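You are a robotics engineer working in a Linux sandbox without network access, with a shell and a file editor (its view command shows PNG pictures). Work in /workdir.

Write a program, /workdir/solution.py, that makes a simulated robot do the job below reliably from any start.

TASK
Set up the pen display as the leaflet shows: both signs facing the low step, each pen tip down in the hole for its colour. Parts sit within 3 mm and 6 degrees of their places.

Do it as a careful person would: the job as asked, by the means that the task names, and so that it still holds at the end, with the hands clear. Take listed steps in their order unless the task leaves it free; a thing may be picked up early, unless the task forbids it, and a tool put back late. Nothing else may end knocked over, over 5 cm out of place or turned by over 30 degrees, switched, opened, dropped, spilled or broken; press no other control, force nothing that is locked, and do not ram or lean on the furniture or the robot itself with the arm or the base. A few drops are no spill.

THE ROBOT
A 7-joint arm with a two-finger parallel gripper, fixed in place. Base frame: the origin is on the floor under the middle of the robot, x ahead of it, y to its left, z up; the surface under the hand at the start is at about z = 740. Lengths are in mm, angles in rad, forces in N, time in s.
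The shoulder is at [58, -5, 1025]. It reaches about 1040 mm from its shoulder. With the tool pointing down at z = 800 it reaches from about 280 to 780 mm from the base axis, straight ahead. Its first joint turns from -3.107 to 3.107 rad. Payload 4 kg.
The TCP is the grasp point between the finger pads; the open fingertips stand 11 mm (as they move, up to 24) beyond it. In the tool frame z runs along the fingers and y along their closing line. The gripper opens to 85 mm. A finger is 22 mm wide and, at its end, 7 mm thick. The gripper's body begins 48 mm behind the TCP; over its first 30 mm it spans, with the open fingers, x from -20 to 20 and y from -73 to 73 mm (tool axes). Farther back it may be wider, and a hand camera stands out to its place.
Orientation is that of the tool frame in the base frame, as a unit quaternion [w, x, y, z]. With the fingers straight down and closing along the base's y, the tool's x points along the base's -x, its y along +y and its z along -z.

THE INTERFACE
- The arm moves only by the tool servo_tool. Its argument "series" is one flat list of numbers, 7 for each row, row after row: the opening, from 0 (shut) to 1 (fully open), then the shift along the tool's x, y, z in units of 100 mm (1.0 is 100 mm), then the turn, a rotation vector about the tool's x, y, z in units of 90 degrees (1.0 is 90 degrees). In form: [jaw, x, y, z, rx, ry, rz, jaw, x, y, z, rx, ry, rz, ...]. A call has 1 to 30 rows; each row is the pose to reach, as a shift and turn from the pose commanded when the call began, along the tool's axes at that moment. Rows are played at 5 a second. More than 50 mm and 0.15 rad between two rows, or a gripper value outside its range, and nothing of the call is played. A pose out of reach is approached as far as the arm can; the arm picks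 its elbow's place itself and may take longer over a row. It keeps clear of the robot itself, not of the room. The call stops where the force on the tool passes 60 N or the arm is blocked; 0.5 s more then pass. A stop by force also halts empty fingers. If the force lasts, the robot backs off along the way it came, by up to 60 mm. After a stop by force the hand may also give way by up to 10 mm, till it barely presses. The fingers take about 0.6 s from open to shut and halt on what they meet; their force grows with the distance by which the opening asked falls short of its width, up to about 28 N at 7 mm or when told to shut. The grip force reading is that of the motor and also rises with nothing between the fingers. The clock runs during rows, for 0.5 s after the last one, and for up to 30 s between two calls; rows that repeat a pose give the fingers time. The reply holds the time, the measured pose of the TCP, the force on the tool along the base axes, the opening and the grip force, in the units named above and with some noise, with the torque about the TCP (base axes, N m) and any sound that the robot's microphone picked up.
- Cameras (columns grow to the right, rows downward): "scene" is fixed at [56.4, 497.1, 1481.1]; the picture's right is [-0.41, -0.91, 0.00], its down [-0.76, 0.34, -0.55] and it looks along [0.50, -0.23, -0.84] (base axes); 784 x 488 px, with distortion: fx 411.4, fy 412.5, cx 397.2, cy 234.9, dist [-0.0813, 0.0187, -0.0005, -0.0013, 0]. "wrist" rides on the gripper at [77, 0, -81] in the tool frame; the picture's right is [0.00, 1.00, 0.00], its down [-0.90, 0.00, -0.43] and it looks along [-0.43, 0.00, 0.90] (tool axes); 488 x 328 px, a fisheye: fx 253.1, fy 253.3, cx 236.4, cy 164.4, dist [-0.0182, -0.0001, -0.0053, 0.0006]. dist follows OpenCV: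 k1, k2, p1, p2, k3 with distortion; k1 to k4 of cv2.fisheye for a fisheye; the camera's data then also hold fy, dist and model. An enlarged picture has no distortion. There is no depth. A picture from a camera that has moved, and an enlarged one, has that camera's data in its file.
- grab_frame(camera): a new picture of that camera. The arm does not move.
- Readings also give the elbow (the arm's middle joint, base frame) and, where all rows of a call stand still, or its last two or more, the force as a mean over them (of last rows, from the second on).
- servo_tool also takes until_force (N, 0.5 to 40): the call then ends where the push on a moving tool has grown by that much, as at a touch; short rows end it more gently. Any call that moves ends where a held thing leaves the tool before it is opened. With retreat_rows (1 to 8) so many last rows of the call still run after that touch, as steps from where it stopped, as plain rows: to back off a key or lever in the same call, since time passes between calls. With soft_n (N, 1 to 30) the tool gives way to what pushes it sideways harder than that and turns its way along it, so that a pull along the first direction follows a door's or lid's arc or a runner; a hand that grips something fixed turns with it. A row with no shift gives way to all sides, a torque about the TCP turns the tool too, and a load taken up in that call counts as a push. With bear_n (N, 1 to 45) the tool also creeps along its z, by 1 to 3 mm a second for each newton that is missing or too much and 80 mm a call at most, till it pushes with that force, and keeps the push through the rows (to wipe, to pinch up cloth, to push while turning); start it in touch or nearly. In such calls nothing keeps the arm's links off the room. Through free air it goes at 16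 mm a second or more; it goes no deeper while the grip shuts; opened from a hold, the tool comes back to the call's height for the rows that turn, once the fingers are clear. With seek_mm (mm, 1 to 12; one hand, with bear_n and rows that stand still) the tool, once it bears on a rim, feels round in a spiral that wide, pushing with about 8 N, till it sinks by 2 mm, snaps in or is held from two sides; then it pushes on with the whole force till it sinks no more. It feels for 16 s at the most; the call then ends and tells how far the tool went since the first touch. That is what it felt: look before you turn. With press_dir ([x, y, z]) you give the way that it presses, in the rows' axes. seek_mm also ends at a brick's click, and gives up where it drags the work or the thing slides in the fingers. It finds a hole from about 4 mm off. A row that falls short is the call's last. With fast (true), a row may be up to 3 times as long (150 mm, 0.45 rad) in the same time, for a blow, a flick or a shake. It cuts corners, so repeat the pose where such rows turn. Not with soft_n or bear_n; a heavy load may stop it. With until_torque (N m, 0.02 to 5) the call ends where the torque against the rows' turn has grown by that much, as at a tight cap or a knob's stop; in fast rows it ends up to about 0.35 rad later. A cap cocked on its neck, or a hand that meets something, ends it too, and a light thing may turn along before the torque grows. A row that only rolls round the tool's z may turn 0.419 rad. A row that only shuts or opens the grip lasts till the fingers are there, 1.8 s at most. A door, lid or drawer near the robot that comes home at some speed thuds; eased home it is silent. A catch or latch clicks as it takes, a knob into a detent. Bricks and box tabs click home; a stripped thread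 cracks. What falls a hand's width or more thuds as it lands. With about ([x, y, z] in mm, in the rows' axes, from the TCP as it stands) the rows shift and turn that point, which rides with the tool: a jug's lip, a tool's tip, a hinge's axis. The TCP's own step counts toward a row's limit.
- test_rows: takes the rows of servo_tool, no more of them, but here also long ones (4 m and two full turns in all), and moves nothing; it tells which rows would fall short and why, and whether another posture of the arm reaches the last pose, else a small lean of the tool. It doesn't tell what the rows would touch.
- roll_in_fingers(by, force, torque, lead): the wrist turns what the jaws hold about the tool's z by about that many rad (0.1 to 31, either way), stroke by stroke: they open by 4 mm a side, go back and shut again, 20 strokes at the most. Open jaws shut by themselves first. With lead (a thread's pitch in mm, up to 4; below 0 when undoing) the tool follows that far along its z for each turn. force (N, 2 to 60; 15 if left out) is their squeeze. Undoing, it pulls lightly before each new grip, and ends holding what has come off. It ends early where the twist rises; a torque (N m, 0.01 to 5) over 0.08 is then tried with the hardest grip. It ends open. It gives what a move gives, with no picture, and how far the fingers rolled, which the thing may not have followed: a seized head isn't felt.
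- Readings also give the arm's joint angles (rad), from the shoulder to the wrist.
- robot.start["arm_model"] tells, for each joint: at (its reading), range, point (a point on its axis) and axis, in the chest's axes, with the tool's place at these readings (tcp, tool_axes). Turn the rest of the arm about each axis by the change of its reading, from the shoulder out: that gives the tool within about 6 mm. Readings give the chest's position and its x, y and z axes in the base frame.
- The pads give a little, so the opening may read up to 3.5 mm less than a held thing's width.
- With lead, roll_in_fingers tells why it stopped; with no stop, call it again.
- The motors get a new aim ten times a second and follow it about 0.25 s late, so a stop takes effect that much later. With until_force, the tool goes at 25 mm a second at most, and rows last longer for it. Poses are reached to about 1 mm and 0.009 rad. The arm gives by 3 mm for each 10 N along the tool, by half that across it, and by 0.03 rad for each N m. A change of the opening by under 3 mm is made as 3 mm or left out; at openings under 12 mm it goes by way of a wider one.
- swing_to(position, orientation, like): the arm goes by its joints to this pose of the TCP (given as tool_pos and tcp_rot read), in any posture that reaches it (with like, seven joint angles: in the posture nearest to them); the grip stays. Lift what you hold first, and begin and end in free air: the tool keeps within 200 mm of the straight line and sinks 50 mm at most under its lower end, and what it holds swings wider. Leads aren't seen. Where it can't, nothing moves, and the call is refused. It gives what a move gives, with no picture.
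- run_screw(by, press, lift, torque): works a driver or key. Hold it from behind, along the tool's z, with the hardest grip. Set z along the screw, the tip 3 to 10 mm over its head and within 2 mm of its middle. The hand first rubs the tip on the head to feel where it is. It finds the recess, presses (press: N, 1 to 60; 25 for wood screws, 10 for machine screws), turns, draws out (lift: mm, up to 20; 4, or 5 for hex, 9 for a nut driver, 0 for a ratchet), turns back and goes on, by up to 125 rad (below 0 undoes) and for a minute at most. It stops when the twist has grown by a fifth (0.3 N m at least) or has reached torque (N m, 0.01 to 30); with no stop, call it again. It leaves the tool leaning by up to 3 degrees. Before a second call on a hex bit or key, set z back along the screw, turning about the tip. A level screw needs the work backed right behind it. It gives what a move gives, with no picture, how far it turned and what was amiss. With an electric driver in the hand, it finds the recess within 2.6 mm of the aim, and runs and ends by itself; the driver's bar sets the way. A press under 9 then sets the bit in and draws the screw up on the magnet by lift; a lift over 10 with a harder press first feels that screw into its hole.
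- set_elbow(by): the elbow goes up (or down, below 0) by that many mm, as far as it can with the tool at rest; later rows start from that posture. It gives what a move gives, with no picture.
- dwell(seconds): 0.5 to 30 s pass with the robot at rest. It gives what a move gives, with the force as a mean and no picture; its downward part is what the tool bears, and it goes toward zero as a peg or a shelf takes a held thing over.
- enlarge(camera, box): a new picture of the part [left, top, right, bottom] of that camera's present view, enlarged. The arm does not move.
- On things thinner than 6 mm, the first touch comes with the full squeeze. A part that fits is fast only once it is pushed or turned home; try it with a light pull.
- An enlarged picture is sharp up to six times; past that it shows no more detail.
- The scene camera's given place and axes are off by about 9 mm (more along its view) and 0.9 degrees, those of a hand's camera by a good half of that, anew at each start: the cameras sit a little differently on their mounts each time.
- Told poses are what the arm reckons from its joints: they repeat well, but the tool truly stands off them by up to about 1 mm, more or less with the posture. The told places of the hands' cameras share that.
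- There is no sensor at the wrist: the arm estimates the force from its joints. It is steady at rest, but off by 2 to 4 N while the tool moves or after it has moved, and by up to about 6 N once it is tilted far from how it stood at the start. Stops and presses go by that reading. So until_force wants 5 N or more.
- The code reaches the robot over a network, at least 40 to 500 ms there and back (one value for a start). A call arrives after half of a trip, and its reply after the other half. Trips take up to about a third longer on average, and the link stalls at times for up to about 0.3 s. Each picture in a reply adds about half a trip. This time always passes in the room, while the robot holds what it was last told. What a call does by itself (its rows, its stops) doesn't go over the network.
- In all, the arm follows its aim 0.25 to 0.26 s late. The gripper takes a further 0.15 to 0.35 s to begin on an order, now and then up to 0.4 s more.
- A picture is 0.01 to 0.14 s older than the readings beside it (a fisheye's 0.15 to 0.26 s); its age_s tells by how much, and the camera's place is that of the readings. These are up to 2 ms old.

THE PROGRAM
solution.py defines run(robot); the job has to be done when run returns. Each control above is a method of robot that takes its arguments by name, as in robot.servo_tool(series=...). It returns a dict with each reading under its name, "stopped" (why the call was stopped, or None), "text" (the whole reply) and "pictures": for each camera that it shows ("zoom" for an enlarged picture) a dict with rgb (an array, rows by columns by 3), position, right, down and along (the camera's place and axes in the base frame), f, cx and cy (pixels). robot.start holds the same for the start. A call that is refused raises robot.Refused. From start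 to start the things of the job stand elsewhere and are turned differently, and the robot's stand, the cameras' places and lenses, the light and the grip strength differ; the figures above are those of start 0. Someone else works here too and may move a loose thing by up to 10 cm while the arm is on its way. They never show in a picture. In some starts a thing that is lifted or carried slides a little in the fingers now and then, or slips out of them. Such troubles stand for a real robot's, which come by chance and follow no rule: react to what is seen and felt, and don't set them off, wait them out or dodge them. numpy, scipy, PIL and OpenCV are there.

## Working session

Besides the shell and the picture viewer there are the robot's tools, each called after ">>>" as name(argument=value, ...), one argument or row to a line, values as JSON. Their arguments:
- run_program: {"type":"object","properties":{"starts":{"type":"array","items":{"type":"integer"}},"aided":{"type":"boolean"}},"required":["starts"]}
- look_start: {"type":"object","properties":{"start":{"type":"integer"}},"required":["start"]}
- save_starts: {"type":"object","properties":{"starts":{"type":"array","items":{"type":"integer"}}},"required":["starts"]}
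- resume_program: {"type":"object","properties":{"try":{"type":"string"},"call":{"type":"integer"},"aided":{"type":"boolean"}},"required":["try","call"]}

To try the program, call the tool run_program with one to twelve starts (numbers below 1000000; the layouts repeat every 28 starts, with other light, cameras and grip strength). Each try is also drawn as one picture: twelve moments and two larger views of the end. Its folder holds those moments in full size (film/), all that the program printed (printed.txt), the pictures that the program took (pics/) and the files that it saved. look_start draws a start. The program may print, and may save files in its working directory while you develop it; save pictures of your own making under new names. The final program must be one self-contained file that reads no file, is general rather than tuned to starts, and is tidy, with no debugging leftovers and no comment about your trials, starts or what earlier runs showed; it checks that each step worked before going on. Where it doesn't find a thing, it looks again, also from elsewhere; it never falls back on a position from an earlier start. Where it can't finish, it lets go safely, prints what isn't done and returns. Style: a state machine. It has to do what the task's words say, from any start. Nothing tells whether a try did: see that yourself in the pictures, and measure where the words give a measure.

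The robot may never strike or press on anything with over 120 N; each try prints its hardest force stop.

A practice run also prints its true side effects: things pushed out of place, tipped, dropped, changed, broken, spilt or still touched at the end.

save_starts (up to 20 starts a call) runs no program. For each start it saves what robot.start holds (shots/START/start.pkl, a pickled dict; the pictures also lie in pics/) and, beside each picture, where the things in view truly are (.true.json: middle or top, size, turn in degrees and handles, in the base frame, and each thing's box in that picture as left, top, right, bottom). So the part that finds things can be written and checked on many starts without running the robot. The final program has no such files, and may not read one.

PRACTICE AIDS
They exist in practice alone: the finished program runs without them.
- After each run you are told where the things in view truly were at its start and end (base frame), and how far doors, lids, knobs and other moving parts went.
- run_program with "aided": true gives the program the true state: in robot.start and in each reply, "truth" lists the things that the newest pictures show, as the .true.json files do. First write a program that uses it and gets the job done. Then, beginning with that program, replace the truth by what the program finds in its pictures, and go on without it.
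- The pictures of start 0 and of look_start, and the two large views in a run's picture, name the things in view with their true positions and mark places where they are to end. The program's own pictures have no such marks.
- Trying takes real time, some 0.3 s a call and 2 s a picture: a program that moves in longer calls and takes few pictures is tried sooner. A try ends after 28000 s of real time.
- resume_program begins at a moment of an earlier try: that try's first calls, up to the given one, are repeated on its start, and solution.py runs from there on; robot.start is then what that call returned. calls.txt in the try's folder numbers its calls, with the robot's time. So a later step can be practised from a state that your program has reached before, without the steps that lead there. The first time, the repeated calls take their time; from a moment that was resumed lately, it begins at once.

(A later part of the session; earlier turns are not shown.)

```bash
cd /workdir/dev && cat p2_vision.py p3_arm.py
```

```text
# ---------------------------------------------------------------- vision

class View:
    """One picture with its lens. The camera stands at carrier @ mount."""

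    def __init__(self, picture, carrier, mount, width=None):
        self.lens = picture
        self.rgb = np.asarray(picture["rgb"], np.float32)
        self.carrier, self.mount, self.width = carrier, mount, width
        self.soft = cv2.GaussianBlur(self.rgb, (0, 0), 0.8)
        self.valid = np.ones(self.rgb.shape[:2], np.uint8)
        if picture.get("model") == "fisheye":
            self.valid = (cv2.blur(self.rgb.max(2), (3, 3)) > 8).astype(np.uint8)
        self.valid = cv2.erode(self.valid, np.ones((7, 7), np.uint8), borderValue=0)
        self.corner = 0.5 if "model" in picture else 0.0
        self.fields = {}

    @property
    def camera(self):
        return self.carrier @ self.mount

    def project(self, points):
        """Pixels of points given in the camera's frame."""
        lens, x, y, z = self.lens, points[..., 0], points[..., 1], points[..., 2]
        k = lens.get("dist", (0, 0, 0, 0))
        if lens.get("model") == "fisheye":
            r = np.hypot(x, y) + 1e-9
            t = np.minimum(np.arctan2(r, z), 1.4)
            t2 = t * t
            gain = t * (1 + t2 * (k[0] + t2 * (k[1] + t2 * (k[2] + t2 * k[3])))) / r
            x, y = x * gain, y * gain
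        else:
            z = np.maximum(z, 1.0)
            x, y = x / z, y / z
            r2 = np.minimum(x * x + y * y, 3.0)
            gain = 1 + r2 * (k[0] + r2 * k[1])
            x, y = (x * gain + 2 * k[2] * x * y + k[3] * (r2 + 2 * x * x),
                    y * gain + 2 * k[3] * x * y + k[2] * (r2 + 2 * y * y))
        return np.stack([lens["cx"] + lens["f"] * x, lens["cy"] + lens.get("fy", lens["f"]) * y], -1) - self.corner

    def pixels(self, points):
        return self.project(apply(inv(self.camera), points))

    def inside(self, pixels):
        h, w = self.valid.shape
        return self.valid[np.clip(pixels[..., 1], 0, h - 1).astype(int), np.clip(pixels[..., 0], 0, w - 1).astype(int)] > 0

    def field(self, blur, hue=None):
        """The picture's edges, or its likeness to a hue, blurred."""
        if (blur, hue) not in self.fields:
            sharp = edge_field(self.soft) * self.valid[..., None] if hue is None else likeness(self.soft, hue) * self.valid
            self.fields[blur, hue] = cv2.GaussianBlur(sharp, (0, 0), blur)
        return self.fields[blur, hue]

    def unhidden(self, points, others):
        """Which points are in the picture, with neither the hand nor one of the other solids in front."""
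        free = self.inside(self.pixels(points))
        eye = self.camera[:3, 3]
        if self.width is not None:
            others = list(others) + [(hand_boxes(self.width)[:-2], self.carrier, 1.0)]
        for boxes, T, margin in others:
            back = inv(T)
            free[free] = ~ray_hits(apply(back, eye), apply(back, points[free]), boxes, margin)
        return free

    def top_down(self, z, centre, half, step):
        """The picture laid onto a level plane, and the points of that plane."""
        ticks = np.arange(-half, half + step / 2, step)
        x, y = np.meshgrid(centre[0] + ticks, centre[1] + ticks)
        points = np.stack([x, y, np.full_like(x, z)], -1)
        return lookup(self.soft, self.pixels(points)), points


def lookup(image, pixels):
    """Interpolated values of an image at an array of pixels."""
    flat_pixels = pixels.reshape(-1, 2).astype(np.float32)
    count = len(flat_pixels)
    padded = np.zeros((-(-max(count, 1) // 1024) * 1024, 2), np.float32)
    padded[:count] = flat_pixels
    values = cv2.remap(image, padded.reshape(-1, 1024, 2), None, cv2.INTER_LINEAR, borderMode=cv2.BORDER_REPLICATE)
    return values.reshape(len(padded), -1)[:count].reshape(pixels.shape[:-1] + image.shape[2:])


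def edge_field(image, floor=3.5):
    """Edge direction as a doubled angle; its length nears 1 on any clear edge."""
    gx = cv2.Sobel(image, cv2.CV_32F, 1, 0, scale=0.125)
    gy = cv2.Sobel(image, cv2.CV_32F, 0, 1, scale=0.125)
    xx, yy, xy = (gx * gx).sum(2), (gy * gy).sum(2), (gx * gy).sum(2)
    energy = xx + yy + 1e-6
    size = np.sqrt(energy)
    crest = size / (cv2.dilate(size, np.ones((5, 5), np.uint8)) + 1e-6)
    return np.stack([xx - yy, 2 * xy], -1) * (crest ** 2 / (energy + floor ** 2))[..., None]


def likeness(rgb, hue):
    """How well each colour agrees with a hue, from 0 to 1."""
    hues, saturation, value = cv2.cvtColor(rgb.reshape(-1, 1, 3) / 255, cv2.COLOR_RGB2HSV)[:, 0].T
    gap = (hues - hue + 180) % 360 - 180
    return (np.exp(-(gap / 20) ** 2) * np.clip((saturation - 0.1) / 0.3, 0, 1) * (value > 0.1)).reshape(rgb.shape[:-1])


def visible_edges(shape, T, view, others):
    """The shape's edge points, with their directions, that the view should show."""
    eye = apply(inv(T), view.camera[:3, 3])
    points, tangents = shape.points, shape.tangents
    keep = np.linalg.norm(np.cross(unit(points - eye), tangents), axis=1) > 0.2
    keep &= ~ray_hits(eye, points, shape.boxes, -0.02)
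    keep[keep] = view.unhidden(apply(T, points[keep]), others)
    return points[keep], tangents[keep]


def normals_in(view, to_camera, points, tangents):
    at = view.project(apply(to_camera, points))
    along = unit(view.project(apply(to_camera, points + 0.2 * tangents)) - at)
    return at, np.stack([-along[:, 1], along[:, 0]], -1)


def find_edges(view, at, normals, reach):
    """For each point, the distance along its normal to the likeliest edge within reach, and a weight for it."""
    steps = np.arange(-reach - 1.5, reach + 1.51, 0.5)
    along = np.stack([normals[:, 1], -normals[:, 0]], -1)
    line = at[:, None] + steps[None, :, None] * normals[:, None]
    profile = sum(lookup(view.soft, line + k * along[:, None]) for k in (-1.2, 0, 1.2)) / 3
    slope = np.linalg.norm(profile[:, 2:] - profile[:, :-2], axis=2)
    before, here, after = slope[:, :-2], slope[:, 1:-1], slope[:, 2:]
    places = steps[2:-2]
    merit = np.where((here >= before) & (here > after) & (here > 2.0), np.sqrt(here), 0) * np.exp(-(places / reach) ** 2)
    rows, best = np.arange(len(at)), merit.argmax(1)
    before, here, after = before[rows, best], here[rows, best], after[rows, best]
    offset = places[best] + 0.25 * (before - after) / np.minimum(before - 2 * here + after, -1e-6)
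    found = merit[rows, best] > 0
    return np.where(found, offset, 0), np.where(found, here ** 2 / (here ** 2 + 25), 0)


def edge_terms(shape, T, view, others, reach):
    """Edge distances in one view, their weights, and how they change with a twist of the shape."""
    points, tangents = visible_edges(shape, T, view, others)
    to_camera = inv(view.camera) @ T
    at, normals = normals_in(view, to_camera, points, tangents)
    offsets, weights = find_edges(view, at, normals, reach)
    gradient = np.stack([((view.project(apply(to_camera, points + 0.01 * axis)) - at) * normals).sum(1) / 0.01
                         for axis in np.eye(3)], -1)
    return offsets, weights, np.hstack([gradient, np.cross(points, gradient)]), points


class Fit:
    """A fitted pose and the share of the expected edge points that were found. It is blind if too few were in view."""

    def __init__(self, T, share, expected):
        self.T, self.share, self.count, self.blind = T, float(share), round(share * expected), expected < 35

    def good(self, share=0.5, count=30):
        return self.share >= share and self.count >= count


def doubt(shifts, turns, frame=np.eye(4)):
    """Maps unit errors to twists of a shape that may shift and turn by so much along and about the frame's axes."""
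    axes, spread = frame[:3, :3], np.zeros((6, 6))
    spread[:3, :3], spread[3:, 3:] = axes * shifts, axes * turns
    spread[:3, 3:] = np.cross(frame[:3, 3], spread[3:, 3:].T).T
    return spread


def refine(shape, T, views, others, spread, reaches=(4, 3, 2, 1.5, 1.5), prior=None):
    """Pulls the pose onto the edges. spread is the doubt about the prior pose."""
    prior = T if prior is None else prior
    stiffness = 4.0 * np.linalg.inv(spread @ spread.T)
    offsets = weights = np.zeros(0)
    for reach in reaches:
        terms = [edge_terms(shape, T, view, others, reach) for view in views]
        offsets, weights, slopes = (np.concatenate([t[k] for t in terms]) for k in range(3))
        step, drift = np.zeros(6), twist(inv(prior) @ T)
        for scale in (reach, reach / 2, reach / 3, reach / 3):
            w = weights / (1 + ((offsets - slopes @ step) / scale) ** 2) ** 2
            step = np.linalg.solve((slopes.T * w) @ slopes + stiffness, (slopes.T * w) @ offsets - stiffness @ drift)
        offsets = offsets - slopes @ step
        T = T @ untwist(step)
    found = (np.abs(offsets) < 0.9) & (weights > 0.2)
    return Fit(T, found.mean() if len(found) else 0.0, len(found))


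def scattered(view, T, twists, points):
    """The pixels of a shape's points at each of these twists from T."""
    to_camera = inv(view.camera) @ T
    turns = (to_camera[:3, :3] @ Rotation.from_rotvec(twists[:, 3:]).as_matrix()).transpose(0, 2, 1)
    return view.project(points @ turns + apply(to_camera, twists[:, :3])[:, None])


def edge_scores(shape, T, twists, view, others, blur):
    """How well the picture's edges agree with the shape at each of these twists from T."""
    points, tangents = visible_edges(shape, T, view, others)
    if len(points) < 8:
        return np.zeros(len(twists))
    stride = 1 + len(points) // 220
    points, tangents = points[::stride], tangents[::stride]
    at = scattered(view, T, twists, points)
    along = unit(scattered(view, T, twists, points + 0.2 * tangents) - at)
    field = lookup(view.field(blur), at)
    tx, ty = along[..., 0], along[..., 1]
    return (field[..., 0] * (ty * ty - tx * tx) - field[..., 1] * 2 * tx * ty).mean(1)


def best_twists(score, spread, tries, caution=0.0):
    """Twists within the spread, best first by score(twists, blur). caution weighs against the larger ones."""
    rng, free = np.random.default_rng(0), spread.shape[1]
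    cloud = rng.normal(size=(tries, free)) * rng.uniform(0.05, 1.3, (tries, 1))
    for blur, scatter in ((3.0, 0.2), (2.0, 0.07), (1.4, 0.025), (1.4, 0.0)):
        merit = score(cloud @ spread.T, blur)
        leaders = cloud[np.argsort(caution * abs(merit.max()) * np.linalg.norm(cloud, axis=1) - merit)[:40]]
        cloud = np.vstack([leaders, np.repeat(leaders, 15, 0) + rng.normal(size=(600, free)) * scatter])
    return leaders @ spread.T


def hunt(shape, T, views, others, spread, tries=1500):
    """The best fit among poses scattered round T by spread."""
    leaders = best_twists(lambda twists, blur: sum(edge_scores(shape, T, twists, view, others, blur) for view in views),
                          spread, tries)
    fits = [refine(shape, T @ untwist(d), views, others, spread, prior=T) for d in (np.zeros(6), leaders[0], leaders[20])]
    return max(fits, key=lambda fit: fit.share * np.sqrt(fit.count))


def sweep(shape, T, view, others, half, yaws, keep=4):
    """Likely poses of a shape that lies like T, anywhere within half of T and turned by one of the yaws.

    Its edges along and across must both agree with the picture, so that one long line is not enough."""
    step = float(np.clip(np.linalg.norm(view.camera[:3, 3] - T[:3, 3]) / view.lens["f"], 1.0 + half / 300, 3.0))
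    points, tangents = apply(T, shape.points) - T[:3, 3], shape.tangents @ T[:3, :3].T
    levels, counts = np.unique(np.round(points[np.abs(tangents[:, 2]) < 0.1, 2] + 0.01), return_counts=True)
    level = levels[np.argmax(counts + 0.01 * levels)]
    chosen = (np.abs(points[:, 2] - level) < 0.6) & (np.abs(tangents[:, 2]) < 0.1)
    points, angles = points[chosen, :2], np.arctan2(tangents[chosen, 1], tangents[chosen, 0]) + np.pi / 2
    across = (np.cos(2 * (angles - angles[0])) < 0).astype(int)
    radius = int(np.linalg.norm(points, axis=1).max() / step) + 2
    image, plane = view.top_down(T[2, 3] + level, T[:2, 3], half + radius * step, step)
    seen = view.unhidden(plane.reshape(-1, 3), others).reshape(plane.shape[:2])
    field = cv2.GaussianBlur(edge_field(image) * seen[..., None], (0, 0), 1.2).astype(np.float32)
    best, best_yaw = None, None
    for yaw in yaws:
        c, s = np.cos(yaw), np.sin(yaw)
        cells = np.round(points @ np.array([[c, s], [-s, c]]) / step).astype(int) + radius
        stencils = np.zeros((2, 2 * radius + 1, 2 * radius + 1, 2), np.float32)
        np.add.at(stencils, (across, cells[:, 1], cells[:, 0]),
                  np.stack([np.cos(2 * (angles + yaw)), np.sin(2 * (angles + yaw))], -1))
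        score = np.prod([np.maximum(cv2.matchTemplate(field, stencil, cv2.TM_CCORR), 0) for stencil in stencils], 0)
        if best is None:
            best, best_yaw = score, np.full(score.shape, yaw)
        best_yaw[score > best] = yaw
        best = np.maximum(best, score)
    poses = []
    for _ in range(keep):
        row, column = np.unravel_index(best.argmax(), best.shape)
        found = flat(0, 0, 0, best_yaw[row, column]) @ T
        found[:3, 3] = [*plane[row + radius, column + radius, :2], T[2, 3]]
        poses.append(found)
        cv2.circle(best, (int(column), int(row)), int(12 / step), -1e9, -1)
    return poses


# ---------------------------------------------------------------- arm and cameras

class Trouble(Exception):
    """A step did not work out."""


def reading_pose(reply):
    w, x, y, z = reply["tcp_rot"]
    return pose(reply["tool_pos"], Rotation.from_quat([x, y, z, w]).as_rotvec())


def camera_pose(picture):
    axes = np.array([picture["right"], picture["down"], picture["along"]], float).T
    return pose(picture["position"], Rotation.from_matrix(axes).as_rotvec())


class Arm:
    """Moves the tool to poses in the base frame. T is where it stands, aim where it would if nothing pushed it."""

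    known = True

    def __init__(self, robot):
        self.robot = robot
        self.jaw = 1.0
        self.note(robot.start)
        self.aim = self.T
        model = robot.start["arm_model"]
        shoulder, elbow, wrist = (np.array(model["point"][k], float) for k in (1, 3, 5))
        self.shoulder = np.array([*model["point"][0][:2], shoulder[2]]) + robot.start["chest position"]
        self.wrist = np.array([0, 0, -np.linalg.norm(wrist - model["tcp"])])
        self.links = np.linalg.norm(elbow - shoulder), np.linalg.norm(wrist - elbow)
        self.most_bend = model["range"][5][1] - 0.1

    def note(self, reply):
        self.reply = reply
        self.T = reading_pose(reply)
        self.width = float(reply["grip_width"])
        self.force = np.array(reply["force"], float)
        self.joints = np.array(reply["joint angles"], float)

    @property
    def holding(self):
        return self.jaw == 0 and self.width > 1.5 and "left the tool" not in str(self.reply["stopped"])

    def series(self, poses):
        back, rows = inv(self.aim), []
        for T in poses:
            d = twist(back @ T)
            rows += [self.jaw, *d[:3] / 100, *d[3:] / (np.pi / 2)]
        return [float(v) for v in rows]

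    def play(self, poses, touching=False, **options):
        """Runs through the poses. Tells whether the last one was reached without a stop."""
        for k in range(0, len(poses), 20):
            part = poses[k:k + 20]
            self.note(self.robot.servo_tool(series=self.series(part), **options))
            stopped = bool(self.reply["stopped"])
            unfinished = k + 20 < len(poses)
            self.aim = part[-1] if (touching or unfinished) and not stopped else self.T
            if self.jaw == 0 and not self.holding:
                self.jaw = 0.2
                raise Trouble("the fingers are empty")
            if stopped:
                return False
        return True

    def line(self, goal, step=25.0, start=None):
        start = self.aim if start is None else start
        turn = Rotation.from_matrix(goal[:3, :3] @ start[:3, :3].T).as_rotvec()
        way = goal[:3, 3] - start[:3, 3]
        n = int(max(1, np.ceil(np.linalg.norm(way) / step), np.ceil(np.linalg.norm(turn) / 0.135)))
        return [shift(*way * k / n) @ turn_about(start[:3, 3], turn * k / n) @ start for k in range(1, n + 1)]

    def move(self, goal, step=25.0, **options):
        return self.play(self.line(goal, step) + [goal], **options)

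    def open_to(self, width, goal=None):
        self.jaw = float(np.clip(width / 85, 0, 1))
        self.play([self.aim if goal is None else goal] * 3, touching=True)

    def keep_elbow_up(self):
        if self.reply["elbow"][2] < self.shoulder[2] + 130 and self.stretch(self.T) < -60:
            log("  elbow", self.reply["elbow"], self.joints)  #dbg
            self.note(self.robot.set_elbow(by=300))
            self.aim = self.T
            log("  elbow", self.reply["elbow"], self.joints)  #dbg

    @property
    def twisted(self):
        return abs(self.joints[2]) > 2.2

    def unwind(self, height):
        """Swings into the usual posture, with the hand at this height in front of the robot."""
        bearing = float(np.clip(np.arctan2(self.T[1, 3], self.T[0, 3]), -0.8, 0.8))
        goal = hand_down([*(self.shoulder[:2] + 450 * np.array([np.cos(bearing), np.sin(bearing)])), height], bearing)
        log("  unwind", self.joints)  #dbg
        self.note(self.robot.swing_to(position=goal[:3, 3].tolist(), like=[bearing, 0.3, 0, 1.2, 0, 1.6, 0],
                                      orientation=np.roll(Rotation.from_matrix(goal[:3, :3]).as_quat(), 1).tolist()))
        self.aim = self.T
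        log("  unwound", self.joints)  #dbg

    def roll_at(self, goal):
        """The wrist's roll at the goal, with the camera facing away from the robot as zero."""
        return wrap(yaw_of(goal) - np.arctan2(goal[1, 3], goal[0, 3]))

    def stretch(self, T):
        """How far out of easy reach T is: too far, too near or with the wrist bent too much. Below zero if it is within."""
        (upper, fore), way = self.links, apply(T, self.wrist) - self.shoulder
        far = np.linalg.norm(way)
        slope = np.arcsin(way[2] / far) - angle_of((far ** 2 + fore ** 2 - upper ** 2) / (2 * far * fore))
        bend = angle_of(np.cos(slope) * unit(way[:2]) @ T[:2, 2] + np.sin(slope) * T[2, 2])
        near = max(265 - np.linalg.norm(way[:2]), 300 - far)
        return max(far - (upper + fore - 10), 4 * near, 600 * (bend - self.most_bend))

    def headroom(self, T, most):
        """How far the tool can rise from T, up to most."""
        return next((h - 2 for h in np.arange(2, most, 2) if self.stretch(shift(0, 0, h) @ T) > 0), most)

    def reachable(self, T, pivot=None):
        """T, tipped toward or away from the robot, about the pivot or the TCP, by as much as it takes to reach it."""
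        pivot = T[:3, 3] if pivot is None else pivot
        axis = unit(np.cross(pivot - self.shoulder, UP))
        tipped = (turn_about(pivot, axis * lean) @ T for step in np.arange(0, 1.0, 0.02) for lean in (step, -step))
        return next((E for E in tipped if self.stretch(E) <= 0), T)

    def crossing(self, start, goal):
        """Poses on a way between two poses that keeps off the robot's stand and the wrist within its range."""
        sweep_angle = wrap(np.arctan2(goal[1, 3], goal[0, 3]) - np.arctan2(start[1, 3], start[0, 3]))
        roll = self.joints[6] + wrap(self.roll_at(start) - self.joints[6])
        slack = np.clip(self.joints[6] - roll, -0.3, 0.3)
        spin = wrap(self.roll_at(goal) + slack) - slack - roll + sweep_angle
        if abs(spin) > 5.5 and abs(roll + wrap(spin) - sweep_angle) < np.pi + 0.15:
            spin = wrap(spin)
        tilt = twist(inv(flat(0, 0, 0, spin) @ start) @ goal)[3:]
        way = goal[:3, 3] - start[:3, 3]
        n = int(max(2, np.ceil(np.linalg.norm(way) / 29), np.ceil((abs(spin) + np.linalg.norm(tilt)) / 0.13)))
        least = min(300, *(np.linalg.norm(E[:2, 3] - self.shoulder[:2]) for E in (start, goal)))
        poses = []
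        for s in np.arange(n + 1) / n:
            T = flat(0, 0, 0, spin * s) @ start @ pose(turn=tilt * s)
            T[:3, 3] = start[:3, 3] + way * s
            out = T[:2, 3] - self.shoulder[:2]
            T[:2, 3] = self.shoulder[:2] + unit(out) * max(np.linalg.norm(out), least)
            poses.append(T)
        return poses

    def through(self, poses, step=30.0):
        """The poses with so many between them that no row is too long."""
        rows, last = [], self.aim
        for T in poses:
            rows += self.line(T, step, last)
            last = T
        return rows


class Eyes:
    """Takes pictures, without their colour cast, and keeps the hand camera's true place on the hand."""

    def __init__(self, robot, arm):
        self.robot, self.arm = robot, arm
        first = robot.start["pictures"]["wrist"]
        self.told_mount = inv(arm.T) @ camera_pose(first)
        self.mount = self.told_mount
        colours = np.reshape(first["rgb"], (-1, 3)).astype(float)
        self.white = np.sqrt(3) * np.median(unit(colours[colours.sum(1) >= np.median(colours.sum(1))]), 0)
        self.lens = self.hand_view(first)

    def hand_view(self, picture):
        balanced = dict(picture, rgb=picture["rgb"] / self.white)
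        return View(balanced, camera_pose(picture) @ inv(self.told_mount), self.mount, self.arm.width)

    def wide(self):
        return self.hand_view(self.robot.grab_frame(camera="wrist")["pictures"]["wrist"])

    def close(self, shape, T, others, margin=10):
        """An enlarged picture of the hand camera that holds what it can see of the shape."""
        self.lens.carrier, self.lens.mount, self.lens.width = self.arm.T, self.mount, self.arm.width
        points, _ = visible_edges(shape, T, self.lens, others)
        if not len(points):
            return self.wide()
        pixels = self.lens.pixels(apply(T, points))
        size = np.array(self.lens.valid.shape[::-1], float)
        low, high = np.clip(pixels.min(0) - margin, 0, size), np.clip(pixels.max(0) + margin, 0, size)
        half = np.clip((high - low) / 2, 45, 160)
        middle = np.clip((low + high) / 2, half, size - half)
        box = [float(v) for v in (*(middle - half), *(middle + half))]
        return self.hand_view(self.robot.enlarge(camera="wrist", box=box)["pictures"]["zoom"])


def calibrate(views, poses, mount):
    """The hand camera's mount and the base's pose that agree best with all views of the base.

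    poses holds the base as fitted to each view alone."""
    readings = []
    for view, T in zip(views, poses):
        offsets, weights, _, points = edge_terms(BASE, T, view, [], 1.5)
        at, normals = normals_in(view, inv(view.camera) @ T, *visible_edges(BASE, T, view, []))
        readings.append((view, points, at + offsets[:, None] * normals, normals, weights))
    start = flat(*np.mean([T[:2, 3] for T in poses], 0), TABLE_Z + 24, yaw_of(poses[0]))
    weights = np.concatenate([r[4] for r in readings])
    spread = np.array([5, 5, 5, 0.012, 0.012, 0.012, 20, 20, 0.15, 1e-4, 1e-4, 0.1])

    def misses(x):
        base, eye = start @ untwist(x[6:]), mount @ untwist(x[:6])
        return np.concatenate([((view.project(apply(inv(view.carrier @ eye) @ base, points)) - seen) * normals).sum(1)
                               for view, points, seen, normals, _ in readings])

    x = np.zeros(12)
    for scale in (100, 10, 3, 1.5, 1, 1, 1):
        miss = misses(x)
        slopes = np.stack([(misses(x + 1e-5 * axis) - miss) / 1e-5 for axis in np.eye(12)], -1)
        w = 0.1 * weights / (1 + (miss / scale) ** 2)
        x -= np.linalg.solve((slopes.T * w) @ slopes + np.diag(spread ** -2.0), (slopes.T * w) @ miss + x / spread ** 2)
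    return mount @ untwist(x[:6]), start @ untwist(x[6:]), float(np.percentile(np.abs(misses(x)[weights > 0.2]), 85))
```

```bash
cd /workdir/dev && cat p4_world.py p5_look.py
```

```text
# ---------------------------------------------------------------- the things on the table

class Thing:
    """Something with a shape. Its pose is local, in the frame of the holder that it rests on, if it has one."""

    def __init__(self, name, shape):
        self.name, self.shape, self.holder, self.local = name, shape, None, None

    @property
    def known(self):
        return self.local is not None and (self.holder is None or self.holder.known)

    @property
    def T(self):
        return self.local if self.holder is None else self.holder.T @ self.local

    @property
    def centre(self):
        return apply(self.T, self.shape.middle)

    def set(self, T):
        self.local = T if self.holder is None else inv(self.holder.T) @ T


class Holder(Thing):
    """The base or a board: it lies level on the table, with its top at this height."""

    def __init__(self, name, shape, outline, height):
        super().__init__(name, shape)
        self.outline, self.height = outline, height

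    def set(self, T):
        self.local = flat(T[0, 3], T[1, 3], np.clip(T[2, 3], self.height - 1.5, self.height + 1.5), yaw_of(T))


class Seat:
    """A place for a part on a holder.

    Heights count from the seated part: it first touches at sink and is surely in below caught. The hand aims
    for drop, with the part's top tipped toward the front by tilt."""

    def __init__(self, holder, local, sink=0.0, caught=4.0, drop=-1.5, tilt=0.0):
        self.holder, self.local = holder, local
        self.sink, self.caught, self.drop, self.tilt = sink, caught, drop, tilt

    @property
    def T(self):
        return self.holder.T @ self.local


class Part(Thing):
    """A piece of the display, due at this step. seat is its place on the base; place is the seat that it now sits in."""

    def __init__(self, name, step, kind, place, seat, hue=None):
        super().__init__(name, kind.shape)
        self.step, self.kind, self.seat, self.hue = step, kind, seat, hue
        self.place = self.last_pose = None
        self.troubles, self.failed_grasps = 0, []
        if place:
            self.sit(place, place.local)

    @property
    def done(self):
        return self.place is self.seat

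    def sit(self, place, local):
        self.place, self.holder, self.local = place, place.holder, local

    def rest_on(self, holder, T):
        self.place, self.holder = None, holder
        self.set(T)

    def lose(self):
        if self.known:
            self.last_pose = self.T
        self.place = self.holder = self.local = None


class Grasp:
    """The tool's pose in the part's frame, the part's width there and the gaps for taking it and for letting go.

    For a shallow grasp the fingertips must be right down on what the part lies on."""

    def __init__(self, T, widths, cost=0.0, shallow=False):
        self.T, self.widths, self.cost, self.shallow = T, widths, cost, shallow
        self.width, self.opening, self.parting = widths


class Kind:
    """How a sort of part is handled.

    play is the doubt about it in its seat; spins are the turns about its upright axis that leave it the same;
    lies are the turns from upright to the ways it can lie on the table; a fit with a share of clear_fit leaves no doubt."""

    def __init__(self, shape, grasps, play, spins, lies, clear_fit=0.78):
        self.shape, self.grasps, self.play, self.spins, self.lies = shape, grasps, play, spins, lies
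        self.clear_fit = clear_fit
        self.points = np.vstack([box_points(box) for box in shape.boxes])
        self.balance = np.unique(np.round(self.points / 7), axis=0).mean(0) * 7

    def alike(self, A, B):
        """Whether the part takes up much the same room at both poses."""
        a, b = apply(A, self.points[::9]), apply(B, self.points)
        return np.linalg.norm(a[:, None] - b, axis=2).min(1).max() < 9

    def miss(self, A, B):
        """How far the part's middle is at B from where it is at A, as a share of what a seat allows, and the angle between."""
        step = inv(A) @ B
        way = apply(step, self.shape.middle) - self.shape.middle
        if self.shape is PEN:
            return np.linalg.norm(way / (6, 6, 12)), angle_of(step[2, 2])
        return np.linalg.norm(way) / 2.6, apart(A, B)[1]

    def lying(self, lie, x, y, z, yaw=0.0):
        """Its pose when it lies in this way on a surface at height z, with its centre of mass over x, y."""
        T = pose(turn=lie) @ shift(*-self.balance)
        return flat(x, y, z - apply(T, self.shape.points)[:, 2].min(), yaw) @ T

    def upper_face(self, T):
        """A frame on top of the lying part, over its centre of mass, with x along its length and z out of it."""
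        along = T[:3, np.argmax(self.shape.high - self.shape.low)]
        up = UP if self.shape is PEN else T[:3, np.argmax(np.abs(T[2, :3]))]
        across = unit(np.cross(up * np.sign(up[2]), along))
        frame = shift(*apply(T, self.balance))
        frame[:3, :3] = np.stack([along, across, np.cross(along, across)], -1)
        return frame @ shift(0, 0, 5.5 if self.shape is PEN else apply(inv(frame) @ T, self.points)[:, 2].max())


def both_ends(x, z, widths, lean=0.0, cost=0.0):
    """Grasps across a long part with the camera toward either end."""
    return [Grasp(flat(0, 0, 0, yaw) @ hand_down((x, 0, z), 0, lean), widths, cost) for yaw in HALF_TURNS]


def lying_grasps(frames, widths, thickness):
    """Grasps with the fingertips on a part that lies down; the slanted ones can stand it up.

    In each frame x points up from the lying part and z toward the end that will be on top."""
    grasps, reach = [], finger_reach(widths[0])
    for slant in (0.65, 0.92, np.pi / 2, 2.0, 2.25):
        for camera, sign in ((0, 1), (np.pi, -1)):
            hand = hand_down((0, 0, 0), camera, sign * slant) @ shift(0, 0, 6 - reach)
            lowest = apply(hand, [(11, 0, reach), (-11, 0, reach)])[:, 0].min()
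            grasps += [Grasp(frame @ shift(0.5 - thickness / 2 - lowest) @ hand, widths, 14, thickness < 8)
                       for frame in frames]
    return grasps


def side_grasps():
    """Best is the grasp over the centre of mass, leaning away from the post; the others need less reach."""
    places = [(16, 72, 0.4, 0), (16, 72, 0.52, 2)] + [(-22, z, lean, 5 + 10 * lean + (z - 42) / 20)
                                                      for lean in (0, 0.12, 0.24, 0.36, 0.48) for z in (42, 60)]
    return ([Grasp(hand_down((0, y, z), -np.pi / 2, lean), (6, 22, 20), cost) for y, z, lean, cost in places]
            + lying_grasps([flat(0, 57, z, yaw) for z in (112, 160) for yaw in HALF_TURNS], (22, 34, 32), 6))


def rail_grasps():
    """Best is the deep grasp; the others need less room."""
    places = [(-6, 15.8, 45, 0), (-6, 21.5, 46, 3), (-6, 21.5, 42, 4), (-30, 21.5, 42, 6), (30, 21.5, 42, 6)]
    return [grasp for x, z, opening, cost in places for grasp in both_ends(x, z, (36, opening, min(opening, 44)), 0, cost)]


def sign_grasps(height, z, widths):
    frames = [flat(0, 0, height / 2, yaw) @ pose(turn=(0, np.pi / 2, 0)) @ flat(0, 0, 0, face)
              for yaw in HALF_TURNS for face in (np.pi / 2, -np.pi / 2)]
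    return ([grasp for x in (4, 30, 55) for lean in (0, 0.2, -0.2, 0.4, -0.4, 0.6, -0.6)
             for grasp in both_ends(x, z + 8 * abs(lean), widths, lean, x / 20 + 5 * abs(lean))]
            + lying_grasps(frames, (height, height + 10, height + 8), 4))


HALF_TURNS, QUARTER_TURNS, EIGHTH_TURNS = (np.arange(n) * 2 * np.pi / n for n in (2, 4, 8))
UPRIGHT, X_UP, X_DOWN = (0, 0, 0), (0, -np.pi / 2, 0), (0, np.pi / 2, 0)
Y_UP, Y_DOWN = (np.pi / 2, 0, 0), (-np.pi / 2, 0, 0)
SIGN_PLAY = doubt([1.5, 1.5, 0.7], [0.03, 0.003, 0.008])

SIDES = Kind(SIDE, side_grasps(), doubt([1.5, 1.5, 0.7], [0.004, 0.012, 0.01]), [0], [X_UP, X_DOWN])
RISERS = Kind(RISER, both_ends(-6, 30, (36, 52, 44)) + both_ends(-6, 42, (36, 48, 44), 0, 3) + both_ends(-6, 50, (36, 43, 44), 0, 6),
              doubt([2, 2, 1], [0.01, 0.01, 0.02]), HALF_TURNS, [UPRIGHT], 0.65)
RAILS = Kind(RAIL, rail_grasps(), doubt([2, 2, 0.7], [0.005, 0.005, 0.02]), HALF_TURNS, [UPRIGHT])
PRICES = Kind(PRICE, sign_grasps(32, 36, (4, 20, 8)), SIGN_PLAY, [0], [Y_UP, Y_DOWN])
HEADERS = Kind(HEADER, sign_grasps(50, 41, (4, 20, 18)), SIGN_PLAY, [0], [Y_UP, Y_DOWN])
PENS = Kind(PEN, [Grasp(hand_down((0, 0, 134), yaw), (11, 28, 19)) for yaw in QUARTER_TURNS]
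            + lying_grasps([shift(0, 0, z) for z in (30, 60, 90, 122)], (11, 24, 19), 11),
            doubt([1, 1, 1], [0.02, 0.02, 1e-4], shift(0, 0, 40)), QUARTER_TURNS, [X_UP])
STAND, SIGNS = (SIDES, RISERS, RAILS), (PRICES, HEADERS)

SIDE_HUE, RISER_HUE, PRICE_HUE = 39, 182, 51

# The leaflet's pens, back row first, with their hue in degrees and their seats.
PEN_SEATS = [("green", 147, (-40, 24, 25.5)), ("blue", 220, (0, 24, 25.5)), ("purple", 263, (40, 24, 25.5)),
             ("red", 354, (-40, -22, -6.5)), ("gold", 39, (0, -22, -6.5)), ("pink", 330, (40, -22, -6.5))]


class World:
    """What is known of the table's things. The parts are listed in the leaflet's order.

    rests are the boards' seats for each kind; spots are where a part can be laid down or stood on end for a new grasp."""

    def __init__(self, hand):
        self.hand = hand
        base = self.base = Holder("base", BASE, BASE, TABLE_Z + 24)
        parts_board = self.parts_board = Holder("parts board", PARTS_BOARD, BOARD, TABLE_Z + 18)
        pen_board = self.pen_board = Holder("pen board", PEN_BOARD, BOARD, TABLE_Z + 18)
        self.holders = [base, pen_board, parts_board]
        side_slots = [Seat(parts_board, shift(x, 55, 0), 14) for x in (0, -75)]
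        rail_rests = [Seat(parts_board, shift(0, y, 8), 2) for y in (-109, -52)]
        sign_slots = [Seat(pen_board, shift(0, y, -8), 8, 5.5) for y in (40, 105)]
        sockets = [Seat(pen_board, shift(x, y, 0), 40, 25, drop=2) for y in (-100, -40) for x in (-60, 0, 60)]
        self.rests = {SIDES: side_slots, RISERS: [], RAILS: rail_rests, PRICES: sign_slots, HEADERS: sign_slots,
                      PENS: sockets}
        self.spots = {kind: [] for kind in self.rests}
        for kind, holder, x, y, yaws in ((SIDES, base, -40, 0, EIGHTH_TURNS), (SIDES, base, 40, 0, EIGHTH_TURNS),
                                         (PRICES, parts_board, 0, 62, EIGHTH_TURNS), (HEADERS, parts_board, 0, 62, EIGHTH_TURNS),
                                         (PENS, parts_board, 0, 55, QUARTER_TURNS[1::2])):
            self.spots[kind] += [Seat(holder, kind.lying(lie, x, y, 0, yaw)) for lie in kind.lies for yaw in yaws]
        for kind in SIGNS:
            self.spots[kind] += [Seat(parts_board, kind.lying(end, 0, 55, -14, yaw), 14, 8)
                                 for end in (X_UP, X_DOWN) for yaw in QUARTER_TURNS[1::2]]
        self.riser = Part("riser", 2, RISERS, None, Seat(base, shift(0, 24, -6), 6, 2.5), RISER_HUE)
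        self.signs = [Part("price sign", 5, PRICES, sign_slots[0], Seat(base, shift(0, -54, 4), 22, 10.5, 4, 0.07), PRICE_HUE),
                      Part("header sign", 5, HEADERS, sign_slots[1], Seat(base, shift(0, 57, 164), 26, 9.5))]
        self.pens = [Part(f"{colour} pen", 6, PENS, socket, Seat(base, shift(*at), 63, 45, 2), hue)
                     for (colour, hue, at), socket in zip(PEN_SEATS, sockets)]
        self.parts = [Part("left side", 1, SIDES, side_slots[0], Seat(base, shift(-75, 0, 0), 14), SIDE_HUE),
                      Part("right side", 1, SIDES, side_slots[1], Seat(base, shift(75, 0, 0), 14), SIDE_HUE),
                      self.riser,
                      Part("low rail", 3, RAILS, rail_rests[0], Seat(base, shift(0, -22, 48), 12)),
                      Part("high rail", 4, RAILS, rail_rests[1], Seat(base, shift(0, 24, 80), 12)),
                      *self.signs, *self.pens]

    def free(self, seats):
        return [seat for seat in seats if all(part.place is not seat for part in self.parts)]

    def seats_for(self, part):
        """The free seats on the boards and the base that the part would fit."""
        return self.free(self.rests[part.kind] + [other.seat for other in self.parts if other.kind is part.kind])

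    def stopovers(self, part):
        """The rests and spots that have room for the part."""
        return [seat for seat in self.free(self.rests[part.kind]) + self.spots[part.kind]
                if self.gap(apply(seat.T, part.kind.points), part, seat.holder) > 3]

    def dressed(self, holder):
        """The holder with the parts in its seats as one shape, and what else may hide it."""
        load = [part for part in self.parts if part.holder is holder and part.place]
        shape = joined([(holder.shape, (0, 0, 0))] + [(part.shape, part.place.local[:3, 3]) for part in load])
        return shape, self.solids(holder, *load)

    def standing(self, *left_out):
        return [t for t in self.holders + self.parts if t.known and t not in left_out and t.holder is not self.hand]

    def solids(self, *left_out):
        """What may hide edges in a picture."""
        things = [t for t in self.holders + self.parts if t.known and t not in left_out]
        return [(t.shape.boxes, t.T, -0.3 if t in self.holders else 2.2 if t.shape is PEN else 0.6) for t in things]

    def gap(self, points, *left_out, most=30.0):
        """The least distance of the points from the table and the things on it, up to most; below zero inside of one."""
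        columns = np.ascontiguousarray(points.T)
        least = min(most, columns[2].min() - TABLE_Z)
        for thing in self.standing(*left_out):
            T, boxes, margin = thing.T, thing.shape.boxes, 1.5 * max(least, 0) + 3
            corners = apply(T, thing.shape.corners)
            near = ((columns > corners.min(0)[:, None] - margin) & (columns < corners.max(0)[:, None] + margin)).all(0)
            if near.any():
                local = apply(inv(T), points[near]).T
                outside = np.maximum(boxes[:, 0, :, None] - local, local - boxes[:, 1, :, None]).max(1)
                least = min(least, outside.min() - 1.6 * (thing.shape is PEN))
        return least

    def can_be_at(self, part, T):
        """Whether the part can be at T: sunk into the table or a holder only at a seat, and no deeper than that goes."""
        def lowest(T):
            return apply(T, part.kind.points)[:, 2].min()

        seats = self.seats_for(part) + [spot for spot in self.spots[part.kind] if spot.sink]
        leeway = 12 if part.kind is PENS else 5
        return (any(apart(seat.T, T)[0] < 35 and seat.T[:3, 2] @ T[:3, 2] > 0.7 and lowest(T) > lowest(seat.T) - leeway
                    for seat in seats) or self.gap(apply(T, part.kind.points), *self.parts) > -3.5)

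    def rested(self, part, T):
        """T made level and set onto the table or a holder, if the part is so near to lying there."""
        points = part.kind.points
        for lie in part.kind.lies:
            up = T[:3, :3] @ pose(turn=lie)[2, :3]
            if up[2] > np.cos(0.045):
                level = turn_about(apply(T, part.kind.balance), np.cross(up, UP)) @ T
                clearance = self.gap(apply(level, points) + 6 * UP, *self.parts) - 6 - 1.65 * (part.kind is PENS)
                if abs(clearance) < 4:
                    return shift(0, 0, -clearance) @ level
        return T

    def fallen(self, part, T):
        """Where the part would meet something if it fell from T without turning."""
        points = apply(T, part.kind.points)
        return shift(0, 0, -next(h for h in range(0, 1500, 2) if self.gap(points - h * UP, part) < 1)) @ T

    def lift_to_free(self, part, T):
        """How far the part must rise from T to be free of what it sits in or on."""
        points = apply(T, part.kind.points)
        return 5 + next((h for h in range(6, 76, 2) if self.gap(points + h * UP, part) > 1.5), 76)

    def lift_needed(self, points, margin=25.0):
        """How far the points must rise to pass over everything."""
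        lift = TABLE_Z + 75 - points[:, 2].min()
        for thing in self.standing():
            level = flat(*thing.T[:3, 3], yaw_of(thing.T))
            local = apply(inv(level), points)
            corners = apply(inv(level) @ thing.T, thing.shape.corners).reshape(-1, 8, 3)
            for low, high in zip(corners.min(1), corners.max(1)):
                over = ((local[:, :2] > low[:2] - margin) & (local[:, :2] < high[:2] + margin)).all(1)
                if over.any():
                    lift = max(lift, high[2] + 18 - local[over, 2].min())
        return lift


# ---------------------------------------------------------------- finding things

ROUGH = doubt([5, 5, 8], [0.015, 0.015, 0.05])
ON_TABLE = doubt([2, 2, 0.6], [0.002, 0.002, 0.012])
ASKEW = doubt([4, 4, 4], [0.1, 0.1, 0.06])


def ranked(fits):
    return sorted(fits, key=lambda fit: -fit.share ** 2 * np.sqrt(fit.count))


def find_level(holder, shape, centre, half, views, others, spread):
    """The best fit of a holder, dressed as shape, that lies within half of centre. Its outline fits either way round."""
    def either_way(T, views):
        return [refine(shape, T @ flat(0, 0, 0, flip), views, others, spread) for flip in HALF_TURNS]

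    level, yaws = shift(*centre[:2], holder.height), np.arange(0, np.pi, 0.05)
    fits = [fit for view in views for T in sweep(holder.outline, level, view, others, half, yaws, 6)
            for fit in either_way(T, [view])]
    return ranked(either_way(hunt(shape, ranked(fits)[0].T, views, others, spread).T, views))[0]


def fit_steps(T, view, others, tool):
    """A side in the fingers shows only its rim: the edges across it tell how it has slid, the others how it leans."""
    slides = doubt([3, 0, 5], [0, 0.08, 0], tool)[:, [0, 2, 4]]
    slide = best_twists(lambda twists, blur: edge_scores(SIDE_STEPS, T, twists, view, others, blur), slides, 6000, 0.08)[0]
    return hunt(SIDE, T @ untwist(slide), [view], others, doubt([0.01, 0.6, 0.01], [0.006, 1e-4, 0.006], tool), 300)


def pen_samples(eye):
    """Points on a pen's coloured part, and points just outside of that part's outline as it is seen from eye."""
    heights = np.r_[21.5:32:1.5, 32:128:6, 128:144.5:1]
    axis, radii = heights[:, None] * UP, np.interp(heights, *PEN_COLOURED)[:, None]
    side = unit(np.cross(UP, eye))
    spokes = [np.cos(angle) * side + np.sin(angle) * np.cross(UP, side) for angle in EIGHTH_TURNS]
    inside = np.vstack([axis + k * (radii - 1.2) * side for k in (-1, 0, 1)])
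    around = np.vstack([axis + (radii + 1.5) * spoke for spoke in spokes]
                       + [z * UP + r * spoke for z, r in ((18.5, 4), (16.5, 4), (146.5, 1.5)) for spoke in spokes])
    rays = around[:, None] + unit(around - eye)[:, None] * np.arange(-30, 31, 1.5)[:, None]
    covered = np.hypot(rays[..., 0], rays[..., 1]) < np.interp(rays[..., 2], *PEN_COLOURED, left=-1, right=-1) + 0.7
    return inside, around[~covered.any(1)]


def fit_pen(hue, T, views, others, spread, tries=1500):
    """A pen's glitter blurs its edges, so it is fitted by its colour. The colour's contrast stands for the share."""
    samples = [(view, [points[view.unhidden(apply(T, points), others)]
                       for points in pen_samples(apply(inv(T), view.camera[:3, 3]))]) for view in views]

    def score(twists, blur):
        total = np.zeros(len(twists))
        for view, pair in samples:
            if min(map(len, pair)) >= 12:
                inside, outside = (lookup(view.field(blur, hue), scattered(view, T, twists, p)).mean(1) for p in pair)
                total += inside - outside
        return total / len(views)

    best = best_twists(score, spread, tries, 0.01)[:1]
    found = T @ untwist(best[0])
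    in_view = sum(view.unhidden(apply(found, np.arange(20.0, 145.0)[:, None] * UP), others).sum() for view in views)
    return Fit(found, np.sqrt(max(score(best, 1.0)[0], 0.0) * 1.2), in_view)


def fit_pen_end(T, view, others, tool):
    """A pen in the fingers shows little but where its colour ends. Returns the least turn and slide that agree with that."""
    end = 20 * UP + 5.5 * unit(apply(inv(T), view.camera[:3, 3]) * (1, 1, 0))

    def moved(turn, slide):
        return T @ tool @ pose(turn=(0, 0.08 * turn, 0)) @ inv(tool) @ shift(0, 0, -2 * slide)

    def pixels(steps):
        return view.pixels(np.array([apply(moved(*step), end) for step in steps]))

    here, turned, slid = pixels([(0, 0), (0.1, 0), (0, 0.1)])
    steps = np.linspace(-5, 5, 251)[:, None] * unit(np.array([turned - here, slid - here]) @ (slid - here))
    tints = unit(lookup(view.soft, pixels(steps)) + 10) - np.median(unit(view.soft + 10), (0, 1))
    own = np.median(tints[:40], 0)
    agreement = (tints @ own - np.linalg.norm(np.cross(tints, own), axis=1)) / (own @ own)
    last = np.argmax(np.cumsum(np.clip(agreement, -0.3, 0.7) - 0.3))
    clear = view.unhidden(np.array([apply(moved(*steps[k]), end) for k in (0, last, 125)]), others).all()
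    log("  pen end", steps[last], clear, own)  #dbg
    return moved(*steps[last]) if clear and 40 < last < 245 else T


def pen_stands(hue, T, views, others):
    """Whether views from different sides all show a pen in a seat at T. To one alone, a pen that leans may look the same."""
    fits = [fit_pen(hue, T, [view], others, 2 * PENS.play) for view in views]
    log("  stands", [(round(fit.share, 2), fit.count, fit.blind) for fit in fits])  #dbg
    return sum(fit.good(0.6, 20) for fit in fits) >= 2 and all(fit.good(0.42, 15) or fit.blind for fit in fits)


def pen_colour(hue, T, views, others):
    """How well the upper end of a pen at T, where it doesn't mirror the light, agrees with the hue."""
    points = apply(T, np.arange(122.0, 145.0, 0.5)[:, None] * UP)
    colours = np.vstack([lookup(view.soft, view.pixels(points[view.unhidden(points, others)])) for view in views])
    return float(likeness(colours, hue).mean()) if len(colours) else 0.0


def hue_patches(view, hue, z, width, others):
    """The larger patches of this hue that are less wide than width, each as points at height z."""
    image, plane = view.top_down(z, view.camera[:2, 3], 560, 2.0)
    mask = cv2.morphologyEx(likeness(image, hue), cv2.MORPH_TOPHAT, np.ones((width // 2, width // 2))) > 0.25
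    mask[mask] = view.unhidden(plane[mask], others)
    count, labels = cv2.connectedComponents(cv2.morphologyEx(mask.astype(np.uint8), cv2.MORPH_CLOSE, np.ones((3, 3))))
    sizes = np.bincount(labels.ravel())
    return [plane[labels == k] for k in sorted(range(1, count), key=lambda k: -sizes[k])[:5] if sizes[k] > 80]


def loosely(part):
    """The doubt about a part that may lean on something."""
    middle = shift(*part.shape.middle)
    return doubt([12, 12, 14], [0.25, 0.25, 1e-4], middle) if part.kind is PENS else doubt([5] * 3, [0.14] * 3, middle)


def fit_near(part, T, views, others, spread, tries=1500):
    if part.kind is PENS:
        return fit_pen(part.hue, T, views, others, spread, tries)
    return hunt(part.shape, T, views, others, spread, tries)


def lying_poses(part, view, others):
    """Poses in which the view may show the part lying on the table or on a holder."""
    kind, poses = part.kind, []
    if kind is PENS:
        for patch in hue_patches(view, part.hue, TABLE_Z + 45, 26, others):
            middle = patch.mean(0)
            for z in (TABLE_Z + 6, TABLE_Z + 45):
                at = middle + (middle - view.camera[:3, 3]) * (middle[2] - z - 5) / (view.camera[2, 3] - middle[2])
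                poses.append(kind.lying(X_UP, *at[:2], z, main_direction(patch)))
        return poses
    areas = [] if kind is RISERS else [(view.camera[:2, 3], 330)]
    if part.hue:
        areas += [(patch.mean(0)[:2], 50) for patch in hue_patches(view, part.hue, TABLE_Z + 45, 110, others)]
    poses = [T for centre, half in areas for lie in kind.lies for z in TABLE_Z + np.array([0, 22, 54]) for T in
             sweep(part.shape, kind.lying(lie, *centre, z), view, others, half, np.arange(0, 6.28, 0.06))]
    return [fit.T for fit in ranked(refine(part.shape, T, [view], others, ASKEW) for T in poses)[:6]]


def guess_poses(part, view, world):
    """Fits of a lost part to the view, best first: lying loose, in a seat or under the place where it was last."""
    others, last = world.solids(part), part.last_pose
    seated = [min((seat.T @ flat(0, 0, 0, spin) for spin in HALF_TURNS), key=lambda T: apart(T, last)[1])
              for seat in world.seats_for(part)]
    fits = [fit_near(part, T, [view], others, loosely(part), 3000)
            for T in seated + [last, world.fallen(part, last)] + lying_poses(part, view, others)]
    return ranked(fit for fit in fits if fit.good(0.5) and world.can_be_at(part, fit.T)
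                  and 330 < np.linalg.norm(apply(fit.T, part.shape.middle)[:2]) < 900)


def loose_fits(part, T, views, others):
    """Fits of the part near T, to close views.

    A pen may lie either way round and a sign on either face; a sign that stands on end leans one way or the other."""
    def closing_in(T, scales):
        for scale in scales:
            fit = fit_near(part, T, views, others, scale * loosely(part), int(1500 + 4500 * scale))
            T = fit.T
        return fit

    if part.kind is PENS:
        rough = closing_in(T, (1.5, 1, 0.3)).T
        return [closing_in(rough @ turn_about((0, 0, 82.5), (flip, 0, 0)), (0.3, 0.1)) for flip in HALF_TURNS]
    fits = [closing_in(T, (scale, 0.3)) for scale in (1, 0.5)]
    if part.kind in SIGNS and abs(T[2, 0]) > 0.9:
        fits += [closing_in(T @ turn_about((-88 * T[2, 0], 0, 0), (0, 0, lean)), (0.5, 0.3)) for lean in (-0.18, 0.18)]
    for fit in fits:
        if part.kind in SIGNS and not faces_front(part.shape, fit.T, views, others):
            fit.T = fit.T @ flat(0, 0, 0, np.pi)
    return fits


def faces_front(sign, T, views, others):
    """Whether a sign at T has its print on the front. Print makes the brightness of a face vary."""
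    x, z = np.meshgrid(np.arange(-65.0, 65.0, 0.7), np.arange(12.0, sign.high[2] - 5, 0.7))
    votes = 0.0
    for view in views:
        facing = -unit(apply(inv(T), view.camera[:3, 3]) - sign.middle)[1]
        points = apply(T, np.stack([x, np.full_like(x, -2 * np.sign(facing)), z], -1))
        seen = view.unhidden(points.reshape(-1, 3), others).reshape(x.shape)
        grey = lookup(view.soft, view.pixels(points)).mean(2)
        steps = np.abs(grey[:, 3:] - grey[:, :-3])[seen[:, 3:] & seen[:, :-3]]
        if len(steps) > 300:
            log("  print", round(facing, 2), steps.mean() / (grey.mean() + 20))  #dbg
            votes += facing * np.clip(steps.mean() / (grey.mean() + 20) / 0.026 - 1, -1, 1)
    return votes >= 0
```

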